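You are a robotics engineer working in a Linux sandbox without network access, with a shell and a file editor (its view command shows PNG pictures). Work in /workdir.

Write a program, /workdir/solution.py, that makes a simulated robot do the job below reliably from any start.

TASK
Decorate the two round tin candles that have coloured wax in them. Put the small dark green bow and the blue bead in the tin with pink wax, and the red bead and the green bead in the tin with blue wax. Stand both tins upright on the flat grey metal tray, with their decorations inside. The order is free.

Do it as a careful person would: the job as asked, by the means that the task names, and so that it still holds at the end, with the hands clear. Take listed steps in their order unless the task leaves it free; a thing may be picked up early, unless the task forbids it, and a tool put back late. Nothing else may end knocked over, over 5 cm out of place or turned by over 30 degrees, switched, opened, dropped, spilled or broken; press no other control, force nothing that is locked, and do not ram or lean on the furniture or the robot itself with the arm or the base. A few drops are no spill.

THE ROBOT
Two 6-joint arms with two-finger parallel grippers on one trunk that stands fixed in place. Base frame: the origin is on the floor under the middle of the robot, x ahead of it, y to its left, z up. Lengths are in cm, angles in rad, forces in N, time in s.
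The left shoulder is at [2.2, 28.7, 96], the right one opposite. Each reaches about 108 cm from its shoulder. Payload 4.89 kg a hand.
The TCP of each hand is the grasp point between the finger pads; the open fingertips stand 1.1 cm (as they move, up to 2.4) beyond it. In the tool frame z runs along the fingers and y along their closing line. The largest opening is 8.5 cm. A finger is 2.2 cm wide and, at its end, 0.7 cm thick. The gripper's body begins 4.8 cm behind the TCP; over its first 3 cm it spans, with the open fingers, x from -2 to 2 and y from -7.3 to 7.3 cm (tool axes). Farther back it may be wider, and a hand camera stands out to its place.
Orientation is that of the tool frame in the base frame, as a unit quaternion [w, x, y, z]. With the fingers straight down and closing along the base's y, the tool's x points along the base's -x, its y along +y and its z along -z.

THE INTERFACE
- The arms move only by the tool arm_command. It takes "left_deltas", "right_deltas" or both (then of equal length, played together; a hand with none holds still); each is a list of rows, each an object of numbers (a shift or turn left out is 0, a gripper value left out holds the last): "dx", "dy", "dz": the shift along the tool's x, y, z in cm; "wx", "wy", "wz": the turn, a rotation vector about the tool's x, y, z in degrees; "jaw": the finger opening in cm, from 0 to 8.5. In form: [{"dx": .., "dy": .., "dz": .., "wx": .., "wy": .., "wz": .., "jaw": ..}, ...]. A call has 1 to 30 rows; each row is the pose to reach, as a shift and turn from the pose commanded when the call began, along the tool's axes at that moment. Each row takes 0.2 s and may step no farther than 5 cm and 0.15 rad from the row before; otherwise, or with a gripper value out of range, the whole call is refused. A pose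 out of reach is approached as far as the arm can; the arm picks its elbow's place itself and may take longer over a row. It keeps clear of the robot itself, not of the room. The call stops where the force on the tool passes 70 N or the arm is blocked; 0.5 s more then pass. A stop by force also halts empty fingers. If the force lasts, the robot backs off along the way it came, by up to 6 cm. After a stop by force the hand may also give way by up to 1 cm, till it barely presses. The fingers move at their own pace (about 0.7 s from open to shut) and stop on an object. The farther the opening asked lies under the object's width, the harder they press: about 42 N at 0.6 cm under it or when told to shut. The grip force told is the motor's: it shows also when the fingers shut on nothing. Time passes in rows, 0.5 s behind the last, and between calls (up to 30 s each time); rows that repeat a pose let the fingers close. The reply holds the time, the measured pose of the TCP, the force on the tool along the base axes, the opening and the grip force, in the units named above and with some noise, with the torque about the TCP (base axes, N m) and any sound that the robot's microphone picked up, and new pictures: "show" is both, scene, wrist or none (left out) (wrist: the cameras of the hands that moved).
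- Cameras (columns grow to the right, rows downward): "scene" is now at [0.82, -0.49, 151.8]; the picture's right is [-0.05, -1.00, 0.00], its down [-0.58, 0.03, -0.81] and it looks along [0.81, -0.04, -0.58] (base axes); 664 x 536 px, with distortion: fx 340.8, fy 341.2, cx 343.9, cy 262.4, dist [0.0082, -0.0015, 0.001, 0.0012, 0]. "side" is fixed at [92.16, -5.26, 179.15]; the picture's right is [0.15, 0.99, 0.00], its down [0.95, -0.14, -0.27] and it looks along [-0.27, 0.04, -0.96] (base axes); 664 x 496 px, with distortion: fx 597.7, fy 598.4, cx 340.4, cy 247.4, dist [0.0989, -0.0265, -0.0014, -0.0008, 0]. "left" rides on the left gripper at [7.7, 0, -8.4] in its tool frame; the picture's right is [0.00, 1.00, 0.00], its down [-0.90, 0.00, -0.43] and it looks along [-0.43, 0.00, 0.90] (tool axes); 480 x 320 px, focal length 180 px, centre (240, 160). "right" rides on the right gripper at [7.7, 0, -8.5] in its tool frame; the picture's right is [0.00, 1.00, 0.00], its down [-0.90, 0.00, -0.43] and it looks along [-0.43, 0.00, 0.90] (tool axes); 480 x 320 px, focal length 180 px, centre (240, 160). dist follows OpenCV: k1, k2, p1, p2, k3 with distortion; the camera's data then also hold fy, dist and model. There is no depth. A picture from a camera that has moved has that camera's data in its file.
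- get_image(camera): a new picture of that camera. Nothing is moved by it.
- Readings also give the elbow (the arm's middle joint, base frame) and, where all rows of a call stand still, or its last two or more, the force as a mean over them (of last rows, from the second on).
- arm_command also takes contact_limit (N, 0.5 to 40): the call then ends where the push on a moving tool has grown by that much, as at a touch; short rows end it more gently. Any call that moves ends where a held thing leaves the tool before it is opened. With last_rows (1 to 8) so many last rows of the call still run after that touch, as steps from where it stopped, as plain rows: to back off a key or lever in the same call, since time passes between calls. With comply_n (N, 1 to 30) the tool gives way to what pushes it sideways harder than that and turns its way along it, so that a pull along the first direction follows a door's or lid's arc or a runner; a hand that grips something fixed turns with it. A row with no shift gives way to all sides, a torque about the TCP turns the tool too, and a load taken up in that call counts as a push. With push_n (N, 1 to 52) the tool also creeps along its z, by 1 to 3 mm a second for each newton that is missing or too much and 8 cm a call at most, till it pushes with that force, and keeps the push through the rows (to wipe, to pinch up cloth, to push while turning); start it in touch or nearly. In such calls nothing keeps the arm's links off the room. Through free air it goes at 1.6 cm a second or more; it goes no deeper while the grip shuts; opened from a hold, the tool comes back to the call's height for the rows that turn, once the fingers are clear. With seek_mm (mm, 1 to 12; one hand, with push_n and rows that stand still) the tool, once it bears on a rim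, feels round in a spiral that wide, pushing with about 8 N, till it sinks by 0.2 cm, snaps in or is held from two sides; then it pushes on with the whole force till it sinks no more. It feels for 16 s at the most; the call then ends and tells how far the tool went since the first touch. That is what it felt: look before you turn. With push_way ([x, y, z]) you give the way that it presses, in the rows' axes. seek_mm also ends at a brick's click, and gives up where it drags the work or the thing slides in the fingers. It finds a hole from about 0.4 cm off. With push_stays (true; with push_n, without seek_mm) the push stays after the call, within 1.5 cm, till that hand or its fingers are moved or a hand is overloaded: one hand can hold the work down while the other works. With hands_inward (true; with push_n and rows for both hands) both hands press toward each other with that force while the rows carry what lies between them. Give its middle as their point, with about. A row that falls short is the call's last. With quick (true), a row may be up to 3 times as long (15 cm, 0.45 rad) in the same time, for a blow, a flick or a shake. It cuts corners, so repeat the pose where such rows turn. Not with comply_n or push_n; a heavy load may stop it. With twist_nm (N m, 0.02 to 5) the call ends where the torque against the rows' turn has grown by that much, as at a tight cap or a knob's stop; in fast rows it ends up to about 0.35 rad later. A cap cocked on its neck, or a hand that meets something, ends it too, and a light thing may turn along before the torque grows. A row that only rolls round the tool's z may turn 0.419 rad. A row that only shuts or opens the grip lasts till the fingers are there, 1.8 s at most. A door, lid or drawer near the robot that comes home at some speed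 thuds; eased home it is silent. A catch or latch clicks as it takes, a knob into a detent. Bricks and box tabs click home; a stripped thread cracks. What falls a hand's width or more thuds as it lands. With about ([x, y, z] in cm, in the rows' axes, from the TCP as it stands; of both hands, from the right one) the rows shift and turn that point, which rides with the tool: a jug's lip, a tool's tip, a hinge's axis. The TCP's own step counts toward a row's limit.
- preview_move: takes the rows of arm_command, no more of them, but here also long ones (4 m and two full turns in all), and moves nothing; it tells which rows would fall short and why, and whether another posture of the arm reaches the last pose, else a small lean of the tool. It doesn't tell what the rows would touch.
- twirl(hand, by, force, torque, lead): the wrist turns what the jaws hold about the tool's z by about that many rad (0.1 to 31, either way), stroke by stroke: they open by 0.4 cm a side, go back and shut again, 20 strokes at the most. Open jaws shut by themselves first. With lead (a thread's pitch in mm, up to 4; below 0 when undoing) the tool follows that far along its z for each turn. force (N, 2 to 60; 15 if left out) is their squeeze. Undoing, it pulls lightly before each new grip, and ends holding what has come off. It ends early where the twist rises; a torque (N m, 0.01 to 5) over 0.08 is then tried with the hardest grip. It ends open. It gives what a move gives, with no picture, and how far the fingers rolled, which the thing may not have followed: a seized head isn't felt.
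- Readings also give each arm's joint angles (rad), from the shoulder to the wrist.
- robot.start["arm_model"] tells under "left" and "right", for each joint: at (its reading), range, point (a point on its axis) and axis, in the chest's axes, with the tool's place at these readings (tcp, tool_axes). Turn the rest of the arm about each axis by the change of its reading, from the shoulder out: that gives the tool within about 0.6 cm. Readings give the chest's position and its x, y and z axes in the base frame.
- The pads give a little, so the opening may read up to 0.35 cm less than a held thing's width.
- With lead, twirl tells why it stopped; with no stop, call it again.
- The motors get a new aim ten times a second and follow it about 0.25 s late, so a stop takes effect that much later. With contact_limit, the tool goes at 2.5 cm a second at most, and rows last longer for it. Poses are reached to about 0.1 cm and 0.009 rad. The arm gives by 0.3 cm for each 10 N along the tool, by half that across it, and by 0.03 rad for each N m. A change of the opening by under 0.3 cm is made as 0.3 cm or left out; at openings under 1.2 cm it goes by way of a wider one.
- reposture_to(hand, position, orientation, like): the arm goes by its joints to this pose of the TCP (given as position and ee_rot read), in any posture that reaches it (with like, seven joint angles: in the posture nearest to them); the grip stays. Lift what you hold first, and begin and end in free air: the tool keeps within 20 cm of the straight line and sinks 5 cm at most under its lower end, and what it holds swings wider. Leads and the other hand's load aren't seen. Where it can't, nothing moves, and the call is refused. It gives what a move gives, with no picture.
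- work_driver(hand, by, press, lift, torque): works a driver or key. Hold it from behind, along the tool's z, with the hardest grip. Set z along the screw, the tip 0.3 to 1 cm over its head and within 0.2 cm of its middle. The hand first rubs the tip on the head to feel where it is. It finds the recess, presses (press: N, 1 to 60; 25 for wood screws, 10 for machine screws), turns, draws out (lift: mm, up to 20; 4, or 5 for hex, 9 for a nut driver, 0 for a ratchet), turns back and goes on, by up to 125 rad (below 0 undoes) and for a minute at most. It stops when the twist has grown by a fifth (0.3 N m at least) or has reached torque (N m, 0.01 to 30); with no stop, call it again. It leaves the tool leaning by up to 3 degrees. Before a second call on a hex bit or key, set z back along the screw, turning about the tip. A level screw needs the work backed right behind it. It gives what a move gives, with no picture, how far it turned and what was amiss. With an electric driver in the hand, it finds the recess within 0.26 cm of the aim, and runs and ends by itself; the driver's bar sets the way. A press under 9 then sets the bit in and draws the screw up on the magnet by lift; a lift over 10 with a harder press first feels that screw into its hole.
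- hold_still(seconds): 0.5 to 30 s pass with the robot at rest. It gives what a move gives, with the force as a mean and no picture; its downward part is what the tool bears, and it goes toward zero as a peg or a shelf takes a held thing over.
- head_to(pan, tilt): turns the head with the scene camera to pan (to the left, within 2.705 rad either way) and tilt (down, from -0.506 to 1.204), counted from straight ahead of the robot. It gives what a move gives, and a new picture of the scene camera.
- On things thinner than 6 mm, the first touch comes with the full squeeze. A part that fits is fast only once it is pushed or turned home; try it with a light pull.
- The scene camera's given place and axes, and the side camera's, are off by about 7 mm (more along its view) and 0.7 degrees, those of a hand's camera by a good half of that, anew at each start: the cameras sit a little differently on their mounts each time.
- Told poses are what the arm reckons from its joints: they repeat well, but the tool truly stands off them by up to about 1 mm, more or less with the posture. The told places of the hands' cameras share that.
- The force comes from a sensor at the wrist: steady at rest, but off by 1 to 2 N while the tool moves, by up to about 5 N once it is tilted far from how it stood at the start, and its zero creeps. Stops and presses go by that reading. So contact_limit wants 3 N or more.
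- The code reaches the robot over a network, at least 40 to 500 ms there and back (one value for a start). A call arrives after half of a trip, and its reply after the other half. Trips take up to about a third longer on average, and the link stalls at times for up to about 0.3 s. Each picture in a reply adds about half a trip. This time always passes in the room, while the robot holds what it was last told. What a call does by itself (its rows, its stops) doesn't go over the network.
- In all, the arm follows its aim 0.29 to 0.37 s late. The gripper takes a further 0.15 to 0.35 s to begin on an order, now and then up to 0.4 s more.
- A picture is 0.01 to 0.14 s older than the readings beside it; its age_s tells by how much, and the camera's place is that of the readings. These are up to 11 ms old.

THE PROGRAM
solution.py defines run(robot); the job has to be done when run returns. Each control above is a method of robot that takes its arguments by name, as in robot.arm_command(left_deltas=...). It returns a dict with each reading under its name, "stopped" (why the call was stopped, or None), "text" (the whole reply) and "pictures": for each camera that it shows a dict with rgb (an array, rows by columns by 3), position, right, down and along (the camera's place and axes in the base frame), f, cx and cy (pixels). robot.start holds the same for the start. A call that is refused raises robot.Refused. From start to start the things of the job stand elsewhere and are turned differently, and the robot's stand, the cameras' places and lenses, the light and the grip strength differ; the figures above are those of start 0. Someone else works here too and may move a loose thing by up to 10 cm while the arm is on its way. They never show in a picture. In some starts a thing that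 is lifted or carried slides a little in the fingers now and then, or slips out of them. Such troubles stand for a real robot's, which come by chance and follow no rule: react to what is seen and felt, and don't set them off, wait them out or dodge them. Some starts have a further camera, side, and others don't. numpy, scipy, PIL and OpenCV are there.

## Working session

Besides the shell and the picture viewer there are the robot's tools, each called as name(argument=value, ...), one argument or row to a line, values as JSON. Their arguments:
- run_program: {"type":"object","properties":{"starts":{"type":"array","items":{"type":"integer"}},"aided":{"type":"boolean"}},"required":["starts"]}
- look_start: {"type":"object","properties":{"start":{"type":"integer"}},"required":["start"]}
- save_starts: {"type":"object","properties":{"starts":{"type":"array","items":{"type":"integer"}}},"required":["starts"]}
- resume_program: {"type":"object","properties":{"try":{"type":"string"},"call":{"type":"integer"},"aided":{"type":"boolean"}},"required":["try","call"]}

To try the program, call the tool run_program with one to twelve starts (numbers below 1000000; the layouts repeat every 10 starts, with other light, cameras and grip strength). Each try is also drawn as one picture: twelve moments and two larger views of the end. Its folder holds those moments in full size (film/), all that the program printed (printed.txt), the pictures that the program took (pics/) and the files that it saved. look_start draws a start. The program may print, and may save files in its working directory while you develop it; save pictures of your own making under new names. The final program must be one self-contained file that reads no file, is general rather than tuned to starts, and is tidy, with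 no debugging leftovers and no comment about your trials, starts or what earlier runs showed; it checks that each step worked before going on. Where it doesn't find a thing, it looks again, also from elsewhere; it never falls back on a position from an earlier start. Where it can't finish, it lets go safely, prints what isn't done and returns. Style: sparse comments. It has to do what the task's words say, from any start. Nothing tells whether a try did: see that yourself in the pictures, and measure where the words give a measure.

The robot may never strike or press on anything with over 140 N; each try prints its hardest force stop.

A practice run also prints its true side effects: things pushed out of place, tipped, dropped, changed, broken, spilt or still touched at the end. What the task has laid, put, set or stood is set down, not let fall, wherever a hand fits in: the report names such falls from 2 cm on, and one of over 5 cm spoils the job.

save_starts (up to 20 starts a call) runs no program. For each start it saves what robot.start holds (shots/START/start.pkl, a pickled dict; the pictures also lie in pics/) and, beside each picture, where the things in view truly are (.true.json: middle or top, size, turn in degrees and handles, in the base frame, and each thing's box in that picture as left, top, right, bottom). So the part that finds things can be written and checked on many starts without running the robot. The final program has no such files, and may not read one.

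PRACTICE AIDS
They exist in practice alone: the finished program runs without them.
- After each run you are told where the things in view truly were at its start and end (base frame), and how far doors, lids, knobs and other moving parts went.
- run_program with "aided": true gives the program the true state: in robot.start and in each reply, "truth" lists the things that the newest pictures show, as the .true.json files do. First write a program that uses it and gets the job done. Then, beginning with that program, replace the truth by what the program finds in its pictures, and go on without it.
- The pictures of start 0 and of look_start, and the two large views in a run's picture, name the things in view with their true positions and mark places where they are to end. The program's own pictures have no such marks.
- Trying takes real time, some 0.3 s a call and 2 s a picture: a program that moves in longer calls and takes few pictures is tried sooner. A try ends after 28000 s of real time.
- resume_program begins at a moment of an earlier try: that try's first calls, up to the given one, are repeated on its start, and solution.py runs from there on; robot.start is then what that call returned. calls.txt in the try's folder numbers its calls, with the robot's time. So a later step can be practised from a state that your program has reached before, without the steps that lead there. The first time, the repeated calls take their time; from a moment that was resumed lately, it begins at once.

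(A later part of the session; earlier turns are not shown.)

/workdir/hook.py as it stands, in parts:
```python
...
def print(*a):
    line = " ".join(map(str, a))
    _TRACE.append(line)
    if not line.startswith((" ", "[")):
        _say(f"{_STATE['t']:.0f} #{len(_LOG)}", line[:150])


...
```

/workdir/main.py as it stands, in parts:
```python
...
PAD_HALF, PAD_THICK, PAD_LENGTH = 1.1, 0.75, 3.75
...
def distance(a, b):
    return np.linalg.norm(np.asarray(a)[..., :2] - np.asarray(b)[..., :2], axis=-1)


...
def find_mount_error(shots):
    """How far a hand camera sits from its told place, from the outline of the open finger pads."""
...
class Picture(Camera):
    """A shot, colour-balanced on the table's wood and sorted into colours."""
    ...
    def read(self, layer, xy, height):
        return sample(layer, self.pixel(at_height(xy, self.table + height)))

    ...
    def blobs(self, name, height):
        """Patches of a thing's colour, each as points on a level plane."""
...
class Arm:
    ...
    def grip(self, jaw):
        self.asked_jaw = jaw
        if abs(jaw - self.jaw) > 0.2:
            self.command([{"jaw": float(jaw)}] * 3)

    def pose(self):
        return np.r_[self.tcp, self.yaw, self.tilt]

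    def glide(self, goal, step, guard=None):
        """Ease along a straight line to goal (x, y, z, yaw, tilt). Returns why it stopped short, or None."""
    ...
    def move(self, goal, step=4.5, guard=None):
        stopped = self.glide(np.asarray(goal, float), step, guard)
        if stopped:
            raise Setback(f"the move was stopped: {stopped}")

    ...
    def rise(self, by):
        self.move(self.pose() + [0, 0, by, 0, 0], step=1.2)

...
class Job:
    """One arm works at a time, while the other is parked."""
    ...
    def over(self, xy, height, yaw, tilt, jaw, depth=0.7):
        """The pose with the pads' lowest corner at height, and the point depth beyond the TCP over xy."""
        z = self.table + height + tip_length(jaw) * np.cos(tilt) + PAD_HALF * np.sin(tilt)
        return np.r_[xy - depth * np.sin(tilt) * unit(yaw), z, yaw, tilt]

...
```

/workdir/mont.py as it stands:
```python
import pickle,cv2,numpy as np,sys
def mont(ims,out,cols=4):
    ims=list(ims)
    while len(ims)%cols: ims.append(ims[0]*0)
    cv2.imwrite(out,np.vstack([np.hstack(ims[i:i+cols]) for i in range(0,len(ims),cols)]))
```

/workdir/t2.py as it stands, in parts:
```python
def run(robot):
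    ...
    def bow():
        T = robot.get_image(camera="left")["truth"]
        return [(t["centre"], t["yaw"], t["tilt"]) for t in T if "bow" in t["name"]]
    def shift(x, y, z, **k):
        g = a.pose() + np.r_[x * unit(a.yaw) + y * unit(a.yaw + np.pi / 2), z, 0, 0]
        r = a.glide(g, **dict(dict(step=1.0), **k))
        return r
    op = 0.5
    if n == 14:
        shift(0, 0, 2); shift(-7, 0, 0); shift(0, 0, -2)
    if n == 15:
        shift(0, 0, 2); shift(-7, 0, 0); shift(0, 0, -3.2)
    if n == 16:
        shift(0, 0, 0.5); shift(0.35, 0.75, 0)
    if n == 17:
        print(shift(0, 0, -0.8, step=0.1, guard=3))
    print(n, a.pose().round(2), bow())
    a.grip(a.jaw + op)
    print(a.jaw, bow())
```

```bash
cd /workdir && cat > t3.py <<'E'


def run(robot):
    st = dict(robot.start)
    st.setdefault("arm_model", {"left": {"point": [[6, 42, 0]]}, "right": {"point": [[6, -42, 0]]}})
    st.setdefault("chest position", [0, 0, 96])
    for k in ("position", "ee_rot", "width"):
        st.setdefault("right_" + k, st["left_" + k])
    class R:
        start, Refused, arm_command, get_image = st, robot.Refused, robot.arm_command, robot.get_image
    j = Job(R); a = j.arm; j.table = 75.1
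    rng = np.random.default_rng()
    def state():
        T = robot.get_image(camera="left")["truth"]
        tin = [t for t in T if t["name"] == "candle tin" and t["centre"][1] > -10][0]
        bow = [t for t in T if "bow" in t["name"]]
        return np.array(tin["centre"][:2]), bow[0] if bow else None
    def ov(xy, h, yaw, tilt, jaw, depth=0.7):
        p = j.over(np.array(xy, float), h, yaw, tilt, jaw, depth); p[2] += PAD_HALF * (abs(np.sin(tilt)) - np.sin(tilt)); return p
    HOME = np.array([70., 27.])
    def dump(tin):
        t = -0.9
        a.grip(7.8); a.move(ov(tin, 4, 0, t, 5.6)); a.move(ov(tin, .3, 0, t, 5.6), step=1.5); a.grip(4.6)
        a.move(ov(tin, 4, 0, t, 5.6), step=2)
        a.move([72, 37, 85.5, 0, 0]); a.move([72, 37, 85.5, 0, 1.45]); a.move([72, 37, 85.5, 0, 0]); a.move(ov(HOME, 3, 0, t, 5.6)); a.move(ov(HOME, .33, 0, t, 5.6), step=1)
        a.grip(7.8); a.move(ov(HOME, 4, 0, t, 5.6), step=2)
    def grab(bow, long):
        xy = np.array(bow["centre"][:2]) + rng.normal(0, .1, 2)
        yaw = (np.radians(bow["yaw"] + 90 * long + rng.normal(0, 5)) + np.pi / 2) % np.pi - np.pi / 2
        a.grip(3.6); a.move(ov(xy, 3.6, yaw, 0, 1.2)); a.move(np.r_[xy, 77.5 + rng.uniform(-.05, .05), yaw, 0], step=1); a.grip(0); a.rise(3.6)
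    # the bow is in the hand: put it aside and fetch the tin
    a.rise(2.5); a.move(ov((72, 37), 3.6, 0, 0, 1.2)); a.move(ov((72, 37), .2, 0, 0, 1.2), step=1); a.grip(7.8); a.rise(5)
    a.move(ov((84.2, -1.5), 4, -.36, 0, 5.6)); a.move(ov((84.2, -1.5), .3, -.36, 0, 5.6), step=1); a.grip(4.6); a.rise(4)
    a.move(ov(HOME, 4, 0, 0, 5.6)); a.move(ov(HOME, .33, 0, 0, 5.6), step=1); a.grip(7.8); a.rise(8)
    res = {}
    try:
      for variant in PLAN:
        a.move([72, 32, 92, 0, 0])
        tin, bow = state()
        for _ in range(2):
            if bow is None or distance(bow["centre"], tin) < 2.9:
                dump(tin); a.move([72, 32, 92, 0, 0]); tin, bow = state()
        if bow is None or bow["centre"][2] < 75 or bow["centre"][2] > 76.2:
            print("lost", bow); break
        if distance(bow["centre"], tin) < 5.5:
            away = tin + (tin - bow["centre"][:2]) * .8
            a.grip(7.8); a.move(ov(tin, 4, 0, 0, 5.6)); a.move(ov(tin, .9, 0, 0, 5.6), step=1.5); a.grip(4.6); a.move(ov(away, .95, 0, 0, 5.6), step=1.5); a.grip(7.8); a.rise(8); tin, bow = state()
        grab(bow, variant[0] == "L")
        if a.jaw < .3:
            print("missed", bow); continue
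        jaw = a.jaw
        info = VARIANT(a, j, ov, tin + rng.normal(0, .06, 2), variant, rng)
        a.rise(7)
        tin2, bow = state()
        d = None if bow is None else round(float(distance(bow["centre"], tin2)), 1)
        res.setdefault(variant, []).append((d, bow and bow["tilt"], round(jaw, 1), *info, round(float(distance(tin, tin2)), 1)))
    finally:
      for k, v in res.items():
        print(k, "; ".join(" ".join(map(str, x)) for x in v))


def VARIANT(a, j, ov, tin, variant, rng):
    off = rng.uniform(-.3, .3)
    if variant == "old":
        off = -.35
    xy = tin + [off, 0]
    a.move(ov(xy, 3.6, 0, 0, a.jaw))
    if variant == "old":
        a.move(ov(xy, 1.95, 0, 0, a.jaw), step=.5); a.grip(a.jaw + .5); return ()
    a.move(ov(xy, 2.3, 0, 0, a.jaw), step=.6)
    hit = a.glide(ov(xy, 1.2, 0, 0, a.jaw), step=.12, guard=3)
    z = a.tcp[2]
    if variant == "back":
        a.rise(.1)
    a.grip(a.jaw + .35)
    return round(off, 1), round(z - 77.28, 2)


PLAN = ["touch", "back"] * 6
E
cat main.py t3.py > solution.py
```

```text
(no output)
```

resume_program(
  try="012_start107",
  call=44,
  aided=true,
)

```text
start 107: the program ran to its end; ended at 212 s after 55 calls; force stops 0; side effects: none; picture: runs/018_start107/film.png
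truly, at the start (base frame, cm): green resin bow middle [68.8, 27.2, 75.2], turned 35.0 degrees; candle tin middle [84.2, -1.5, 76.3], turned -25.0 degrees; blue glass bead middle [80.6, -15.3, 75.7], turned -108.0 degrees; cooling tray middle [83.0, 15.0, 75.6], turned -90.0 degrees; red glass bead middle [75.7, -19.9, 75.7], turned -16.0 degrees; candle tin middle [87.5, -26.7, 76.3], turned 14.0 degrees; green glass bead middle [78.2, -28.1, 75.6], turned 57.0 degrees; cream glass bead middle [78.0, -25.0, 75.5], turned -90.0 degrees
truly, at the end (base frame, cm): candle tin middle [70.0, 27.0, 76.3], turned 0.0 degrees; blue glass bead middle [80.6, -15.3, 75.7], turned -108.0 degrees; cooling tray middle [83.0, 15.0, 75.6], turned -90.0 degrees; red glass bead middle [75.7, -19.9, 75.7], turned -16.0 degrees; candle tin middle [87.5, -26.7, 76.3], turned 14.0 degrees; green glass bead middle [78.2, -28.1, 75.6], turned 57.0 degrees; kitchen scale tare button middle [93.9, 27.5, 76.9], slid to -0.0 (shut 0.0, open 0.2); kitchen scale middle [102.5, 33.0, 75.9], turned -90.0 degrees; sponge middle [97.0, 55.5, 76.6]; glue gun plug middle [101.3, 3.3, 75.7], turned -70.0 degrees
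truly, parts that move: red socket button slides from 0 (shut) to 3 (open) mm: -0 at the start, -0 to -0 on the way, -0 at the end; orange socket button slides from 0 (shut) to 3 (open) mm: -0 at the start, -0 to -0 on the way, -0 at the end; green socket button slides from 0 (shut) to 3 (open) mm: -0 at the start, -0 to -0 on the way, -0 at the end; yellow socket button slides from 0 (shut) to 3 (open) mm: -0 at the start, -0 to -0 on the way, -0 at the end; kitchen scale tare button slides from 0 (shut) to 2 (open) mm: -0 at the start, -0 to -0 on the way, -0 at the end; blue socket button slides from 0 (shut) to 3 (open) mm: -0 at the start, -0 to -0 on the way, -0 at the end
lost None
touch 0.7 90 1.2 -0.1 1.68 0.0
```

```bash
cd /workdir && ls runs/018_start107/film runs/018_start107/pics; python3 - <<'E'
import cv2,glob
from mont import mont
f=sorted(glob.glob('runs/018_start107/pics/*left.png'))[-5:]
ims=[cv2.imread(x) for x in f]+[cv2.resize(cv2.imread(x)[150:400,100:475],(480,320)) for x in sorted(glob.glob('runs/018_start107/film/*.png'))[-3:]]
mont(ims,'v/a.png',4)
E
```

```text
runs/018_start107/film:
00_94s.png
01_102s.png
02_116s.png
03_122s.png
04_131s.png
05_138s.png
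06_155s.png
07_164s.png
08_175s.png
09_186s.png
10_208s.png
11_212s.png

runs/018_start107/pics:
079_left.json
079_left.png
093_left.json
093_left.png
095_left.json
095_left.png
112_left.json
112_left.png
128_left.json
128_left.png
```

View /workdir/v/a.png

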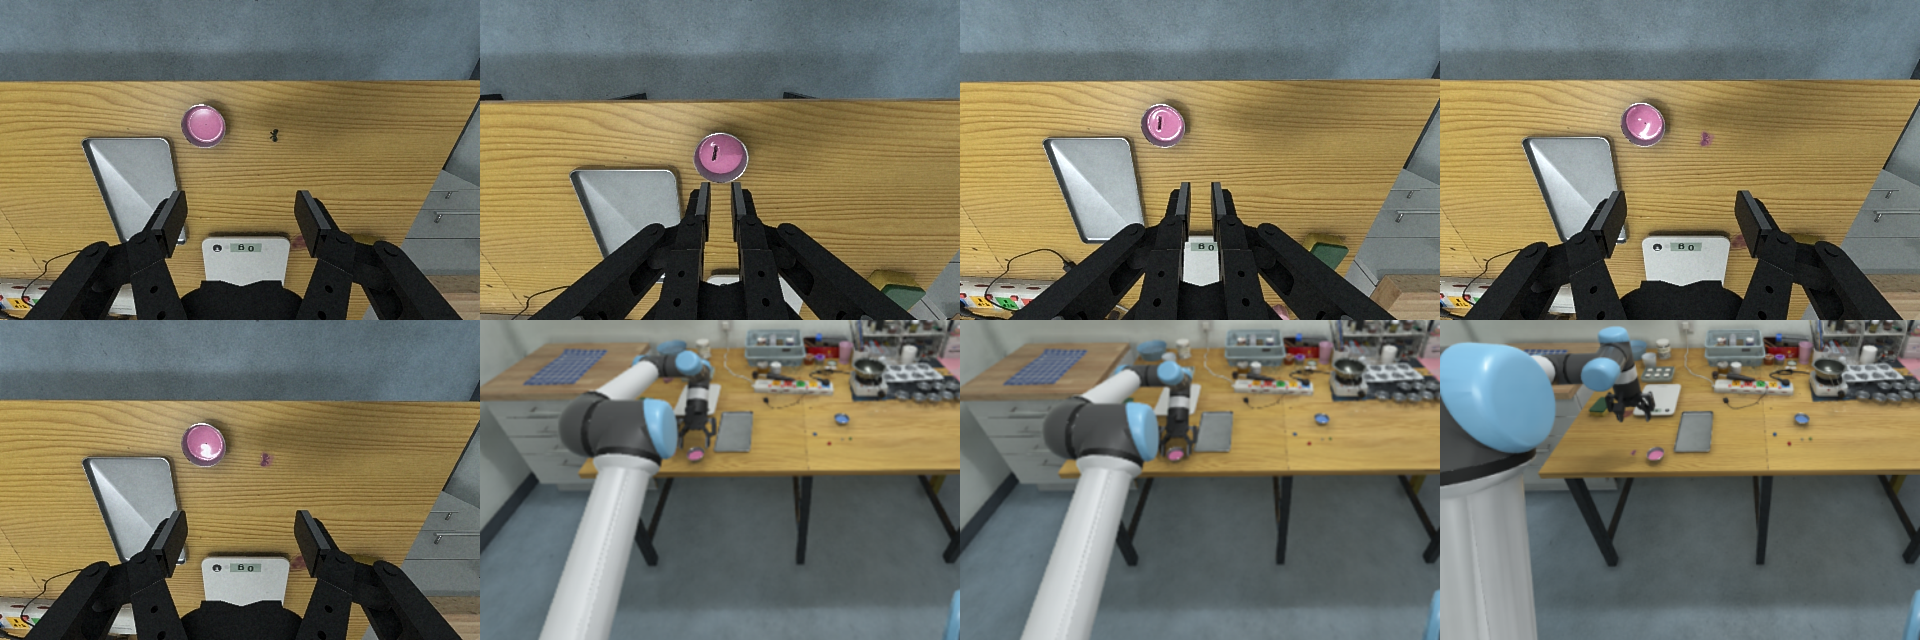

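```bash
cd /workdir && python3 - <<'E'
import cv2,glob,numpy as np
ims=[cv2.resize(cv2.imread(f'runs/018_start107/pics/{n}_left.png')[95:165,175:290],None,fx=5,fy=5,interpolation=cv2.INTER_CUBIC) for n in ('112','128')]
cv2.imwrite('v/a.png',np.hstack(ims))
E
```

```text
(no output)
```

View /workdir/v/a.png

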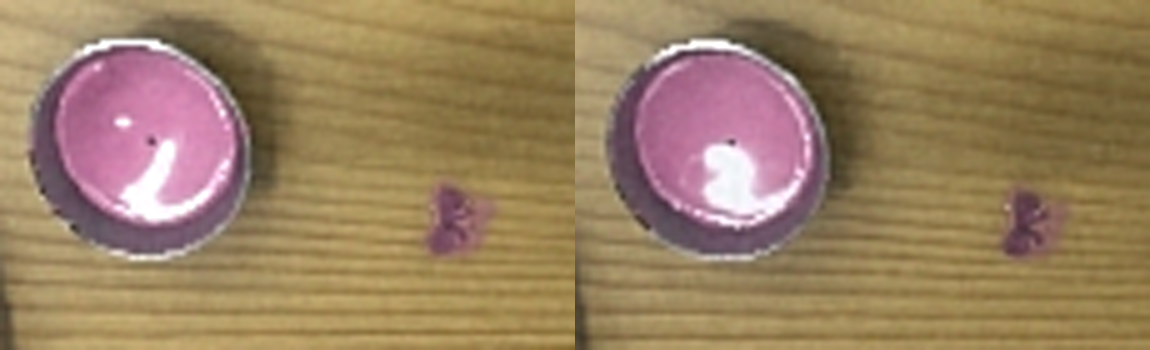

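```bash
cd /workdir && python3 - <<'E'
s=open('t3.py').read()
old=s[s.index("    def state():"):s.index("    def ov(")]
new='''    def state():
        r = robot.get_image(camera="left"); T = r["truth"]
        tin = np.array([t for t in T if t["name"] == "candle tin" and t["centre"][1] > -10][0]["centre"][:2])
        bow = [t for t in T if "bow" in t["name"]]
        if bow:
            return tin, bow[0]
        p = Picture(dict(r["pictures"]["left"], tcp=a.tcp, tool=a.tool, jaw=a.jaw, load=None), err, 75.0)
        d = p.rgb[..., 2] - p.rgb[..., 1]
        p.colours["x"] = (d > 0.0) & (p.rgb[..., 0] > p.rgb[..., 2] + .03) & (p.rgb[..., 1] < .4)
        for pts in p.blobs("x", .25):
            c = pts.mean(0)
            if distance(c, tin) > 3.6 and 63 < c[0] < 84 and 5 < c[1] < 48 and len(pts) > 20:
                w, v = np.linalg.eigh(np.cov(pts.T))
                return tin, dict(centre=[*c.round(1), 75.2], yaw=np.degrees(np.arctan2(v[1, 1], v[0, 1])), tilt="wax")
        return tin, None
    err = np.array(ERR)
'''
s=s.replace(old,new)
import pickle,numpy as np,main
L=pickle.load(open('runs/012_start107/log.pkl','rb'))
e=main.find_mount_error([l['shot'] for l in L[:4]])
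s+=f"ERR = {e.round(3).tolist()}\n"
s=s.replace('''                dump(tin); a.move''','''                dump(tin); a.grip(8.5); a.move''').replace('''        a.move([72, 32, 92, 0, 0])
        tin, bow = state()
        for _''','''        a.move([72, 32, 92, 0, 0])
        if not res: tin, bow = state()
        else: tin = tin2
        for _''')
s=s.replace('''        a.rise(7)
''','''        a.move([*a.tcp[:2], 83, 0, 0], step=2); a.move([72, 32, 92, 0, 0])
''')
open('t3.py','w').write(s)
E
cat main.py t3.py > solution.py; tail -3 t3.py
```

```text
PLAN = ["touch", "back"] * 6
ERR = [0.8, -0.12, -0.64]
```

resume_program(
  try="012_start107",
  call=44,
  aided=true,
)

```text
start 107: the program ran to its end; ended at 651 s after 273 calls; force stops 0; side effects: something was spilt; picture: runs/019_start107/film.png
truly, at the start (base frame, cm): green resin bow middle [68.8, 27.2, 75.2], turned 35.0 degrees; candle tin middle [84.2, -1.5, 76.3], turned -25.0 degrees; blue glass bead middle [80.6, -15.3, 75.7], turned -108.0 degrees; cooling tray middle [83.0, 15.0, 75.6], turned -90.0 degrees; red glass bead middle [75.7, -19.9, 75.7], turned -16.0 degrees; candle tin middle [87.5, -26.7, 76.3], turned 14.0 degrees; green glass bead middle [78.2, -28.1, 75.6], turned 57.0 degrees; cream glass bead middle [78.0, -25.0, 75.5], turned -90.0 degrees
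truly, at the end (base frame, cm): candle tin middle [70.1, 27.0, 76.3], turned -8.0 degrees; blue glass bead middle [80.6, -15.3, 75.7], turned -108.0 degrees; cooling tray middle [83.0, 15.0, 75.6], turned -90.0 degrees; red glass bead middle [75.7, -19.9, 75.7], turned -16.0 degrees; candle tin middle [87.5, -26.7, 76.3], turned 14.0 degrees; green glass bead middle [78.2, -28.1, 75.6], turned 57.0 degrees; kitchen scale tare button middle [93.9, 27.5, 76.9], slid to -0.0 (shut 0.0, open 0.2); kitchen scale middle [102.5, 33.0, 75.9], turned -90.0 degrees; sponge middle [97.0, 55.5, 76.6]; glue gun plug middle [101.3, 3.3, 75.7], turned -70.0 degrees; white wax cube middle [120.6, 33.0, 76.5], turned -81.0 degrees; white wax cube middle [120.6, 37.5, 76.5], turned -79.0 degrees; white wax cube middle [120.6, 42.0, 76.5], turned -102.0 degrees; orange socket button middle [109.4, 1.7, 78.1], slid to -0.0 (shut 0.0, open 0.3); wax cube tray middle [123.0, 37.5, 76.3], turned -90.0 degrees; pink heart candle middle [119.7, 52.0, 76.1], turned -90.0 degrees
truly, parts that move: red socket button slides from 0 (shut) to 3 (open) mm: -0 at the start, -0 to -0 on the way, -0 at the end; orange socket button slides from 0 (shut) to 3 (open) mm: -0 at the start, -0 to -0 on the way, -0 at the end; green socket button slides from 0 (shut) to 3 (open) mm: -0 at the start, -0 to -0 on the way, -0 at the end; yellow socket button slides from 0 (shut) to 3 (open) mm: -0 at the start, -0 to -0 on the way, -0 at the end; kitchen scale tare button slides from 0 (shut) to 2 (open) mm: -0 at the start, -0 to -0 on the way, -0 at the end; blue socket button slides from 0 (shut) to 3 (open) mm: -0 at the start, -0 to -0 on the way, -0 at the end
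missed {'centre': [np.float64(83.6), np.float64(32.2), 75.2], 'yaw': np.float64(171.12469190641826), 'tilt': 'wax'}
missed {'centre': [np.float64(83.6), np.float64(32.2), 75.2], 'yaw': np.float64(171.12469190641826), 'tilt': 'wax'}
missed {'centre': [np.float64(83.6), np.float64(32.2), 75.2], 'yaw': np.float64(171.12469190641826), 'tilt': 'wax'}
touch None None 1.2 -0.0 1.5 0.1; None None 1.2 0.0 1.61 0.1; None None 1.2 -0.1 1.62 0.0; None None 1.2 -0.1 1.61 0.5; 14.5 wax 0.5 0.3 1.5 0.1
back None None 1.2 0.3 1.62 0.0; None None 1.2 -0.2 1.54 0.2; None None 2.0 -0.1 1.67 0.3; None None 1.8 -0.3 1.55 0.2
```

```bash
cd /workdir && python3 - <<'E'
s=open('t3.py').read()
s=s.replace("def dump(tin):","def dump(tin, y=37, wait=0):").replace("a.move([72, 37, 85.5, 0, 0]); a.move([72, 37, 85.5, 0, 1.45]); a.move([72, 37, 85.5, 0, 0]);",
 "a.move([72, y, 85, 0, 0]); a.move([72, y, 85, 0, 1.45]); [robot.hold_still(seconds=30) for _ in range(wait)]; a.move([72, y, 85, 0, 0]);")
s=s.replace("    res = {}\n","    dump(HOME, 50, 3); a.grip(8.5)\n    res = {}\n").replace("63 < c[0] < 84 and 5 < c[1] < 48","63 < c[0] < 81 and 5 < c[1] < 43")
s=s.replace('PLAN = ["touch", "back"] * 6','PLAN = ["back", "old"] * 14')
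open('t3.py','w').write(s)
E
cat main.py t3.py > solution.py
```

```text
(no output)
```

resume_program(
  try="012_start107",
  call=44,
  aided=true,
)

```text
start 107: the program ran to its end; ended at 791 s after 298 calls; force stops 0; side effects: something was spilt; picture: runs/020_start107/film.png
truly, at the start (base frame, cm): green resin bow middle [68.8, 27.2, 75.2], turned 35.0 degrees; candle tin middle [84.2, -1.5, 76.3], turned -25.0 degrees; blue glass bead middle [80.6, -15.3, 75.7], turned -108.0 degrees; cooling tray middle [83.0, 15.0, 75.6], turned -90.0 degrees; red glass bead middle [75.7, -19.9, 75.7], turned -16.0 degrees; candle tin middle [87.5, -26.7, 76.3], turned 14.0 degrees; green glass bead middle [78.2, -28.1, 75.6], turned 57.0 degrees; cream glass bead middle [78.0, -25.0, 75.5], turned -90.0 degrees
truly, at the end (base frame, cm): candle tin middle [70.0, 27.0, 76.3], turned 0.0 degrees; blue glass bead middle [80.6, -15.3, 75.7], turned -108.0 degrees; cooling tray middle [83.0, 15.0, 75.6], turned -90.0 degrees; red glass bead middle [75.7, -19.9, 75.7], turned -16.0 degrees; candle tin middle [87.5, -26.7, 76.3], turned 14.0 degrees; green glass bead middle [78.2, -28.1, 75.6], turned 57.0 degrees; kitchen scale tare button middle [93.9, 27.5, 76.9], slid to -0.0 (shut 0.0, open 0.2); kitchen scale middle [102.5, 33.0, 75.9], turned -90.0 degrees; sponge middle [97.0, 55.5, 76.6]; glue gun plug middle [101.3, 3.3, 75.7], turned -70.0 degrees
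truly, parts that move: red socket button slides from 0 (shut) to 3 (open) mm: -0 at the start, -0 to -0 on the way, -0 at the end; orange socket button slides from 0 (shut) to 3 (open) mm: -0 at the start, -0 to -0 on the way, -0 at the end; green socket button slides from 0 (shut) to 3 (open) mm: -0 at the start, -0 to -0 on the way, -0 at the end; yellow socket button slides from 0 (shut) to 3 (open) mm: -0 at the start, -0 to -0 on the way, -0 at the end; kitchen scale tare button slides from 0 (shut) to 2 (open) mm: -0 at the start, -0 to -0 on the way, -0 at the end; blue socket button slides from 0 (shut) to 3 (open) mm: -0 at the start, -0 to -0 on the way, -0 at the end
lost None
back None None 1.2 0.2 1.58 0.0; None None 0.5 -0.1 1.56 0.1; None None 1.2 0.1 1.57 0.1; None None 1.2 -0.1 1.64 0.0; None None 0.5 0.1 1.47 0.0
old None None 1.2 0.0; None None 1.2 0.0; None None 1.2 0.0; None None 0.5 0.0
```

```bash
cd /workdir && python3 - <<'E'
import cv2,glob
from mont import mont
f=sorted(glob.glob('runs/020_start107/pics/*left.png'))
print(len(f))
ims=[cv2.resize(cv2.imread(x)[80:200,160:400],(384,192),interpolation=cv2.INTER_CUBIC) for x in f]
mont(ims[:25],'v/a.png',5)
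E
```

```text
20
```

View /workdir/v/a.png

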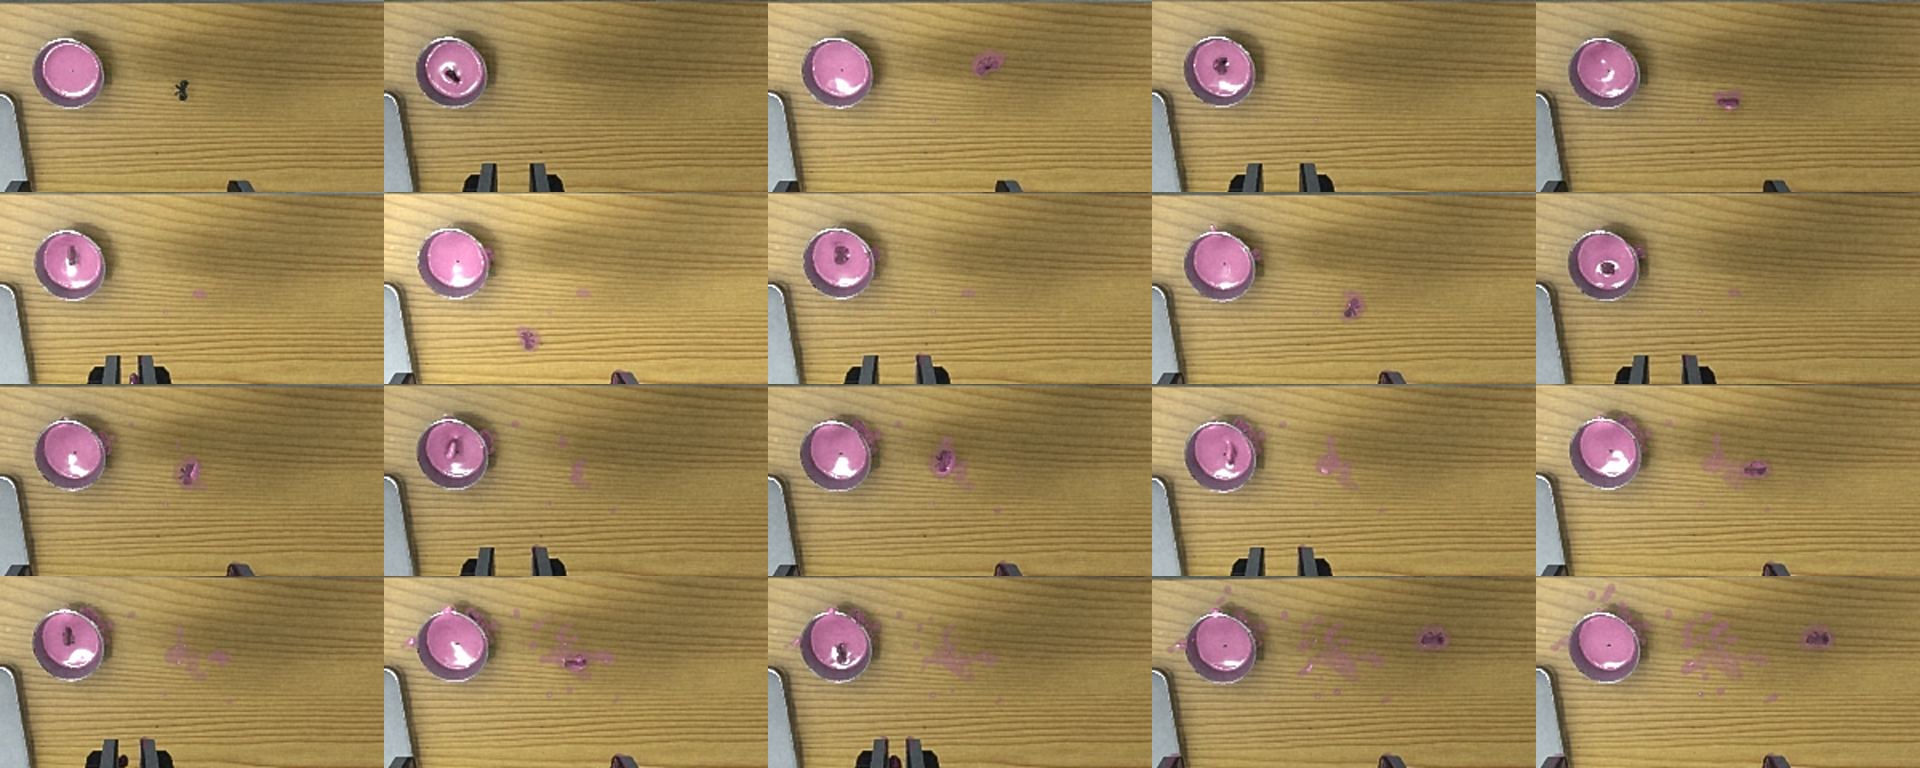

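```bash
cd /workdir && python3 - <<'E'
s=open('t2.py').read()
a=s.index("    if n == 14:");b=s.index("    print(n, a.pose()")
s=s[:a]+'''    if n == 21:
        shift(0, 0, 0.75); shift(0.35, 1.2, 0)
    if n == 22:
        shift(0, 0, 1.3); shift(0.35, -1.2, 0)
'''+s[b:]
s=s.replace("    print(a.jaw, bow())","    a.rise(4); a.grip(8.5); print(a.jaw, bow())")
open('t2.py','w').write(s)
E
cat main.py t2.py > solution.py
```

```text
(no output)
```

resume_program(
  try="012_start107",
  call=44,
  aided=true,
)

```text
start 107: the program ran to its end; ended at 106 s after 7 calls; force stops 0; side effects: none; picture: runs/021_start107/film.png
truly, at the start (base frame, cm): green resin bow middle [68.8, 27.2, 75.2], turned 35.0 degrees; candle tin middle [84.2, -1.5, 76.3], turned -25.0 degrees; blue glass bead middle [80.6, -15.3, 75.7], turned -108.0 degrees; cooling tray middle [83.0, 15.0, 75.6], turned -90.0 degrees; red glass bead middle [75.7, -19.9, 75.7], turned -16.0 degrees; candle tin middle [87.5, -26.7, 76.3], turned 14.0 degrees; green glass bead middle [78.2, -28.1, 75.6], turned 57.0 degrees; cream glass bead middle [78.0, -25.0, 75.5], turned -90.0 degrees
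truly, at the end (base frame, cm): green resin bow middle [84.6, -0.3, 75.6], turned -16.0 degrees; candle tin middle [84.2, -1.5, 76.3], turned -25.0 degrees; blue glass bead middle [80.6, -15.3, 75.7], turned -108.0 degrees; cooling tray middle [83.0, 15.0, 75.6], turned -90.0 degrees; red glass bead middle [75.7, -19.9, 75.7], turned -16.0 degrees; candle tin middle [87.5, -26.7, 76.3], turned 14.0 degrees; green glass bead middle [78.2, -28.1, 75.6], turned 57.0 degrees; glue gun plug middle [101.3, 3.3, 75.7], turned -70.0 degrees; red socket button middle [109.0, -3.9, 78.1], slid to -0.0 (shut 0.0, open 0.3); glue gun cord middle [107.6, -7.7, 76.3]; orange socket button middle [109.4, 1.7, 78.1], slid to -0.0 (shut 0.0, open 0.3); green socket button middle [108.5, -9.6, 78.1], slid to -0.0 (shut 0.0, open 0.3); cream glass bead middle [78.0, -25.0, 75.5], turned -90.0 degrees; power strip middle [110.4, -9.2, 76.5], turned -95.0 degrees; yellow socket button middle [108.1, -15.1, 78.1], slid to -0.0 (shut 0.0, open 0.3); kitchen scale tare button middle [93.9, 27.5, 76.9], slid to -0.0 (shut 0.0, open 0.2)
truly, parts that move: kitchen scale tare button slides from 0 (shut) to 2 (open) mm: -0 at the start, -0 to -0 on the way, -0 at the end; orange socket button slides from 0 (shut) to 3 (open) mm: -0 at the start, -0 to -0 on the way, -0 at the end; red socket button slides from 0 (shut) to 3 (open) mm: -0 at the start, -0 to -0 on the way, -0 at the end; green socket button slides from 0 (shut) to 3 (open) mm: -0 at the start, -0 to -0 on the way, -0 at the end; yellow socket button slides from 0 (shut) to 3 (open) mm: -0 at the start, -0 to -0 on the way, -0 at the end; hot plate dial turns from 0 (shut) to 243 (open) degrees: 0 at the start, 0 to 0 on the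 way, 0 at the end; blue socket button slides from 0 (shut) to 3 (open) mm: -0 at the start, -0 to -0 on the way, -0 at the end
21 [84.63 -0.32 80.08 -0.36  0.  ] [([84.6, -0.3, 77.8], -21.0, 0)]
8.51 [([84.6, -0.3, 75.6], -16.0, 0)]
```

resume_program(
  try="012_start107",
  call=44,
  aided=true,
)

```text
start 107: the program ran to its end; ended at 105 s after 7 calls; force stops 0; side effects: none; picture: runs/022_start107/film.png
truly, at the start (base frame, cm): green resin bow middle [68.8, 27.2, 75.2], turned 35.0 degrees; candle tin middle [84.2, -1.5, 76.3], turned -25.0 degrees; blue glass bead middle [80.6, -15.3, 75.7], turned -108.0 degrees; cooling tray middle [83.0, 15.0, 75.6], turned -90.0 degrees; red glass bead middle [75.7, -19.9, 75.7], turned -16.0 degrees; candle tin middle [87.5, -26.7, 76.3], turned 14.0 degrees; green glass bead middle [78.2, -28.1, 75.6], turned 57.0 degrees; cream glass bead middle [78.0, -25.0, 75.5], turned -90.0 degrees
truly, at the end (base frame, cm): candle tin middle [84.2, -1.5, 76.3], turned -25.0 degrees; blue glass bead middle [80.6, -15.3, 75.7], turned -108.0 degrees; cooling tray middle [83.0, 15.0, 75.6], turned -90.0 degrees; red glass bead middle [75.7, -19.9, 75.7], turned -16.0 degrees; candle tin middle [87.5, -26.7, 76.3], turned 14.0 degrees; green glass bead middle [78.2, -28.1, 75.6], turned 57.0 degrees; glue gun plug middle [101.3, 3.3, 75.7], turned -70.0 degrees; cream glass bead middle [78.0, -25.0, 75.5], turned -90.0 degrees; glue gun cord middle [107.6, -7.7, 76.3]; red socket button middle [109.0, -3.9, 78.1], slid to -0.0 (shut 0.0, open 0.3); green socket button middle [108.5, -9.6, 78.1], slid to -0.0 (shut 0.0, open 0.3); orange socket button middle [109.4, 1.7, 78.1],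 slid to -0.0 (shut 0.0, open 0.3); yellow socket button middle [108.1, -15.1, 78.1], slid to -0.0 (shut 0.0, open 0.3); power strip middle [110.4, -9.2, 76.5], turned -95.0 degrees; blue socket button middle [107.6, -20.8, 78.1], slid to -0.0 (shut 0.0, open 0.3); kitchen scale tare button middle [93.9, 27.5, 76.9], slid to -0.0 (shut 0.0, open 0.2)
truly, parts that move: red socket button slides from 0 (shut) to 3 (open) mm: -0 at the start, -0 to -0 on the way, -0 at the end; orange socket button slides from 0 (shut) to 3 (open) mm: -0 at the start, -0 to -0 on the way, -0 at the end; green socket button slides from 0 (shut) to 3 (open) mm: -0 at the start, -0 to -0 on the way, -0 at the end; yellow socket button slides from 0 (shut) to 3 (open) mm: -0 at the start, -0 to -0 on the way, -0 at the end; kitchen scale tare button slides from 0 (shut) to 2 (open) mm: -0 at the start, -0 to -0 on the way, -0 at the end; blue socket button slides from 0 (shut) to 3 (open) mm: -0 at the start, -0 to -0 on the way, -0 at the end
22 [83.82 -2.61 80.54 -0.36 -0.  ] [([83.8, -2.6, 78.3], -21.0, 0)]
8.51 []
```

```bash
cd /workdir && python3 - <<'E'
import cv2,glob
from mont import mont
f=sorted(glob.glob('runs/02[12]_start107/pics/*left.png'))
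ims=[cv2.resize(cv2.imread(x)[110:270,120:360],(480,320),interpolation=cv2.INTER_CUBIC) for x in f]
mont(ims,'v/a.png',4)
E
```

```text
(no output)
```

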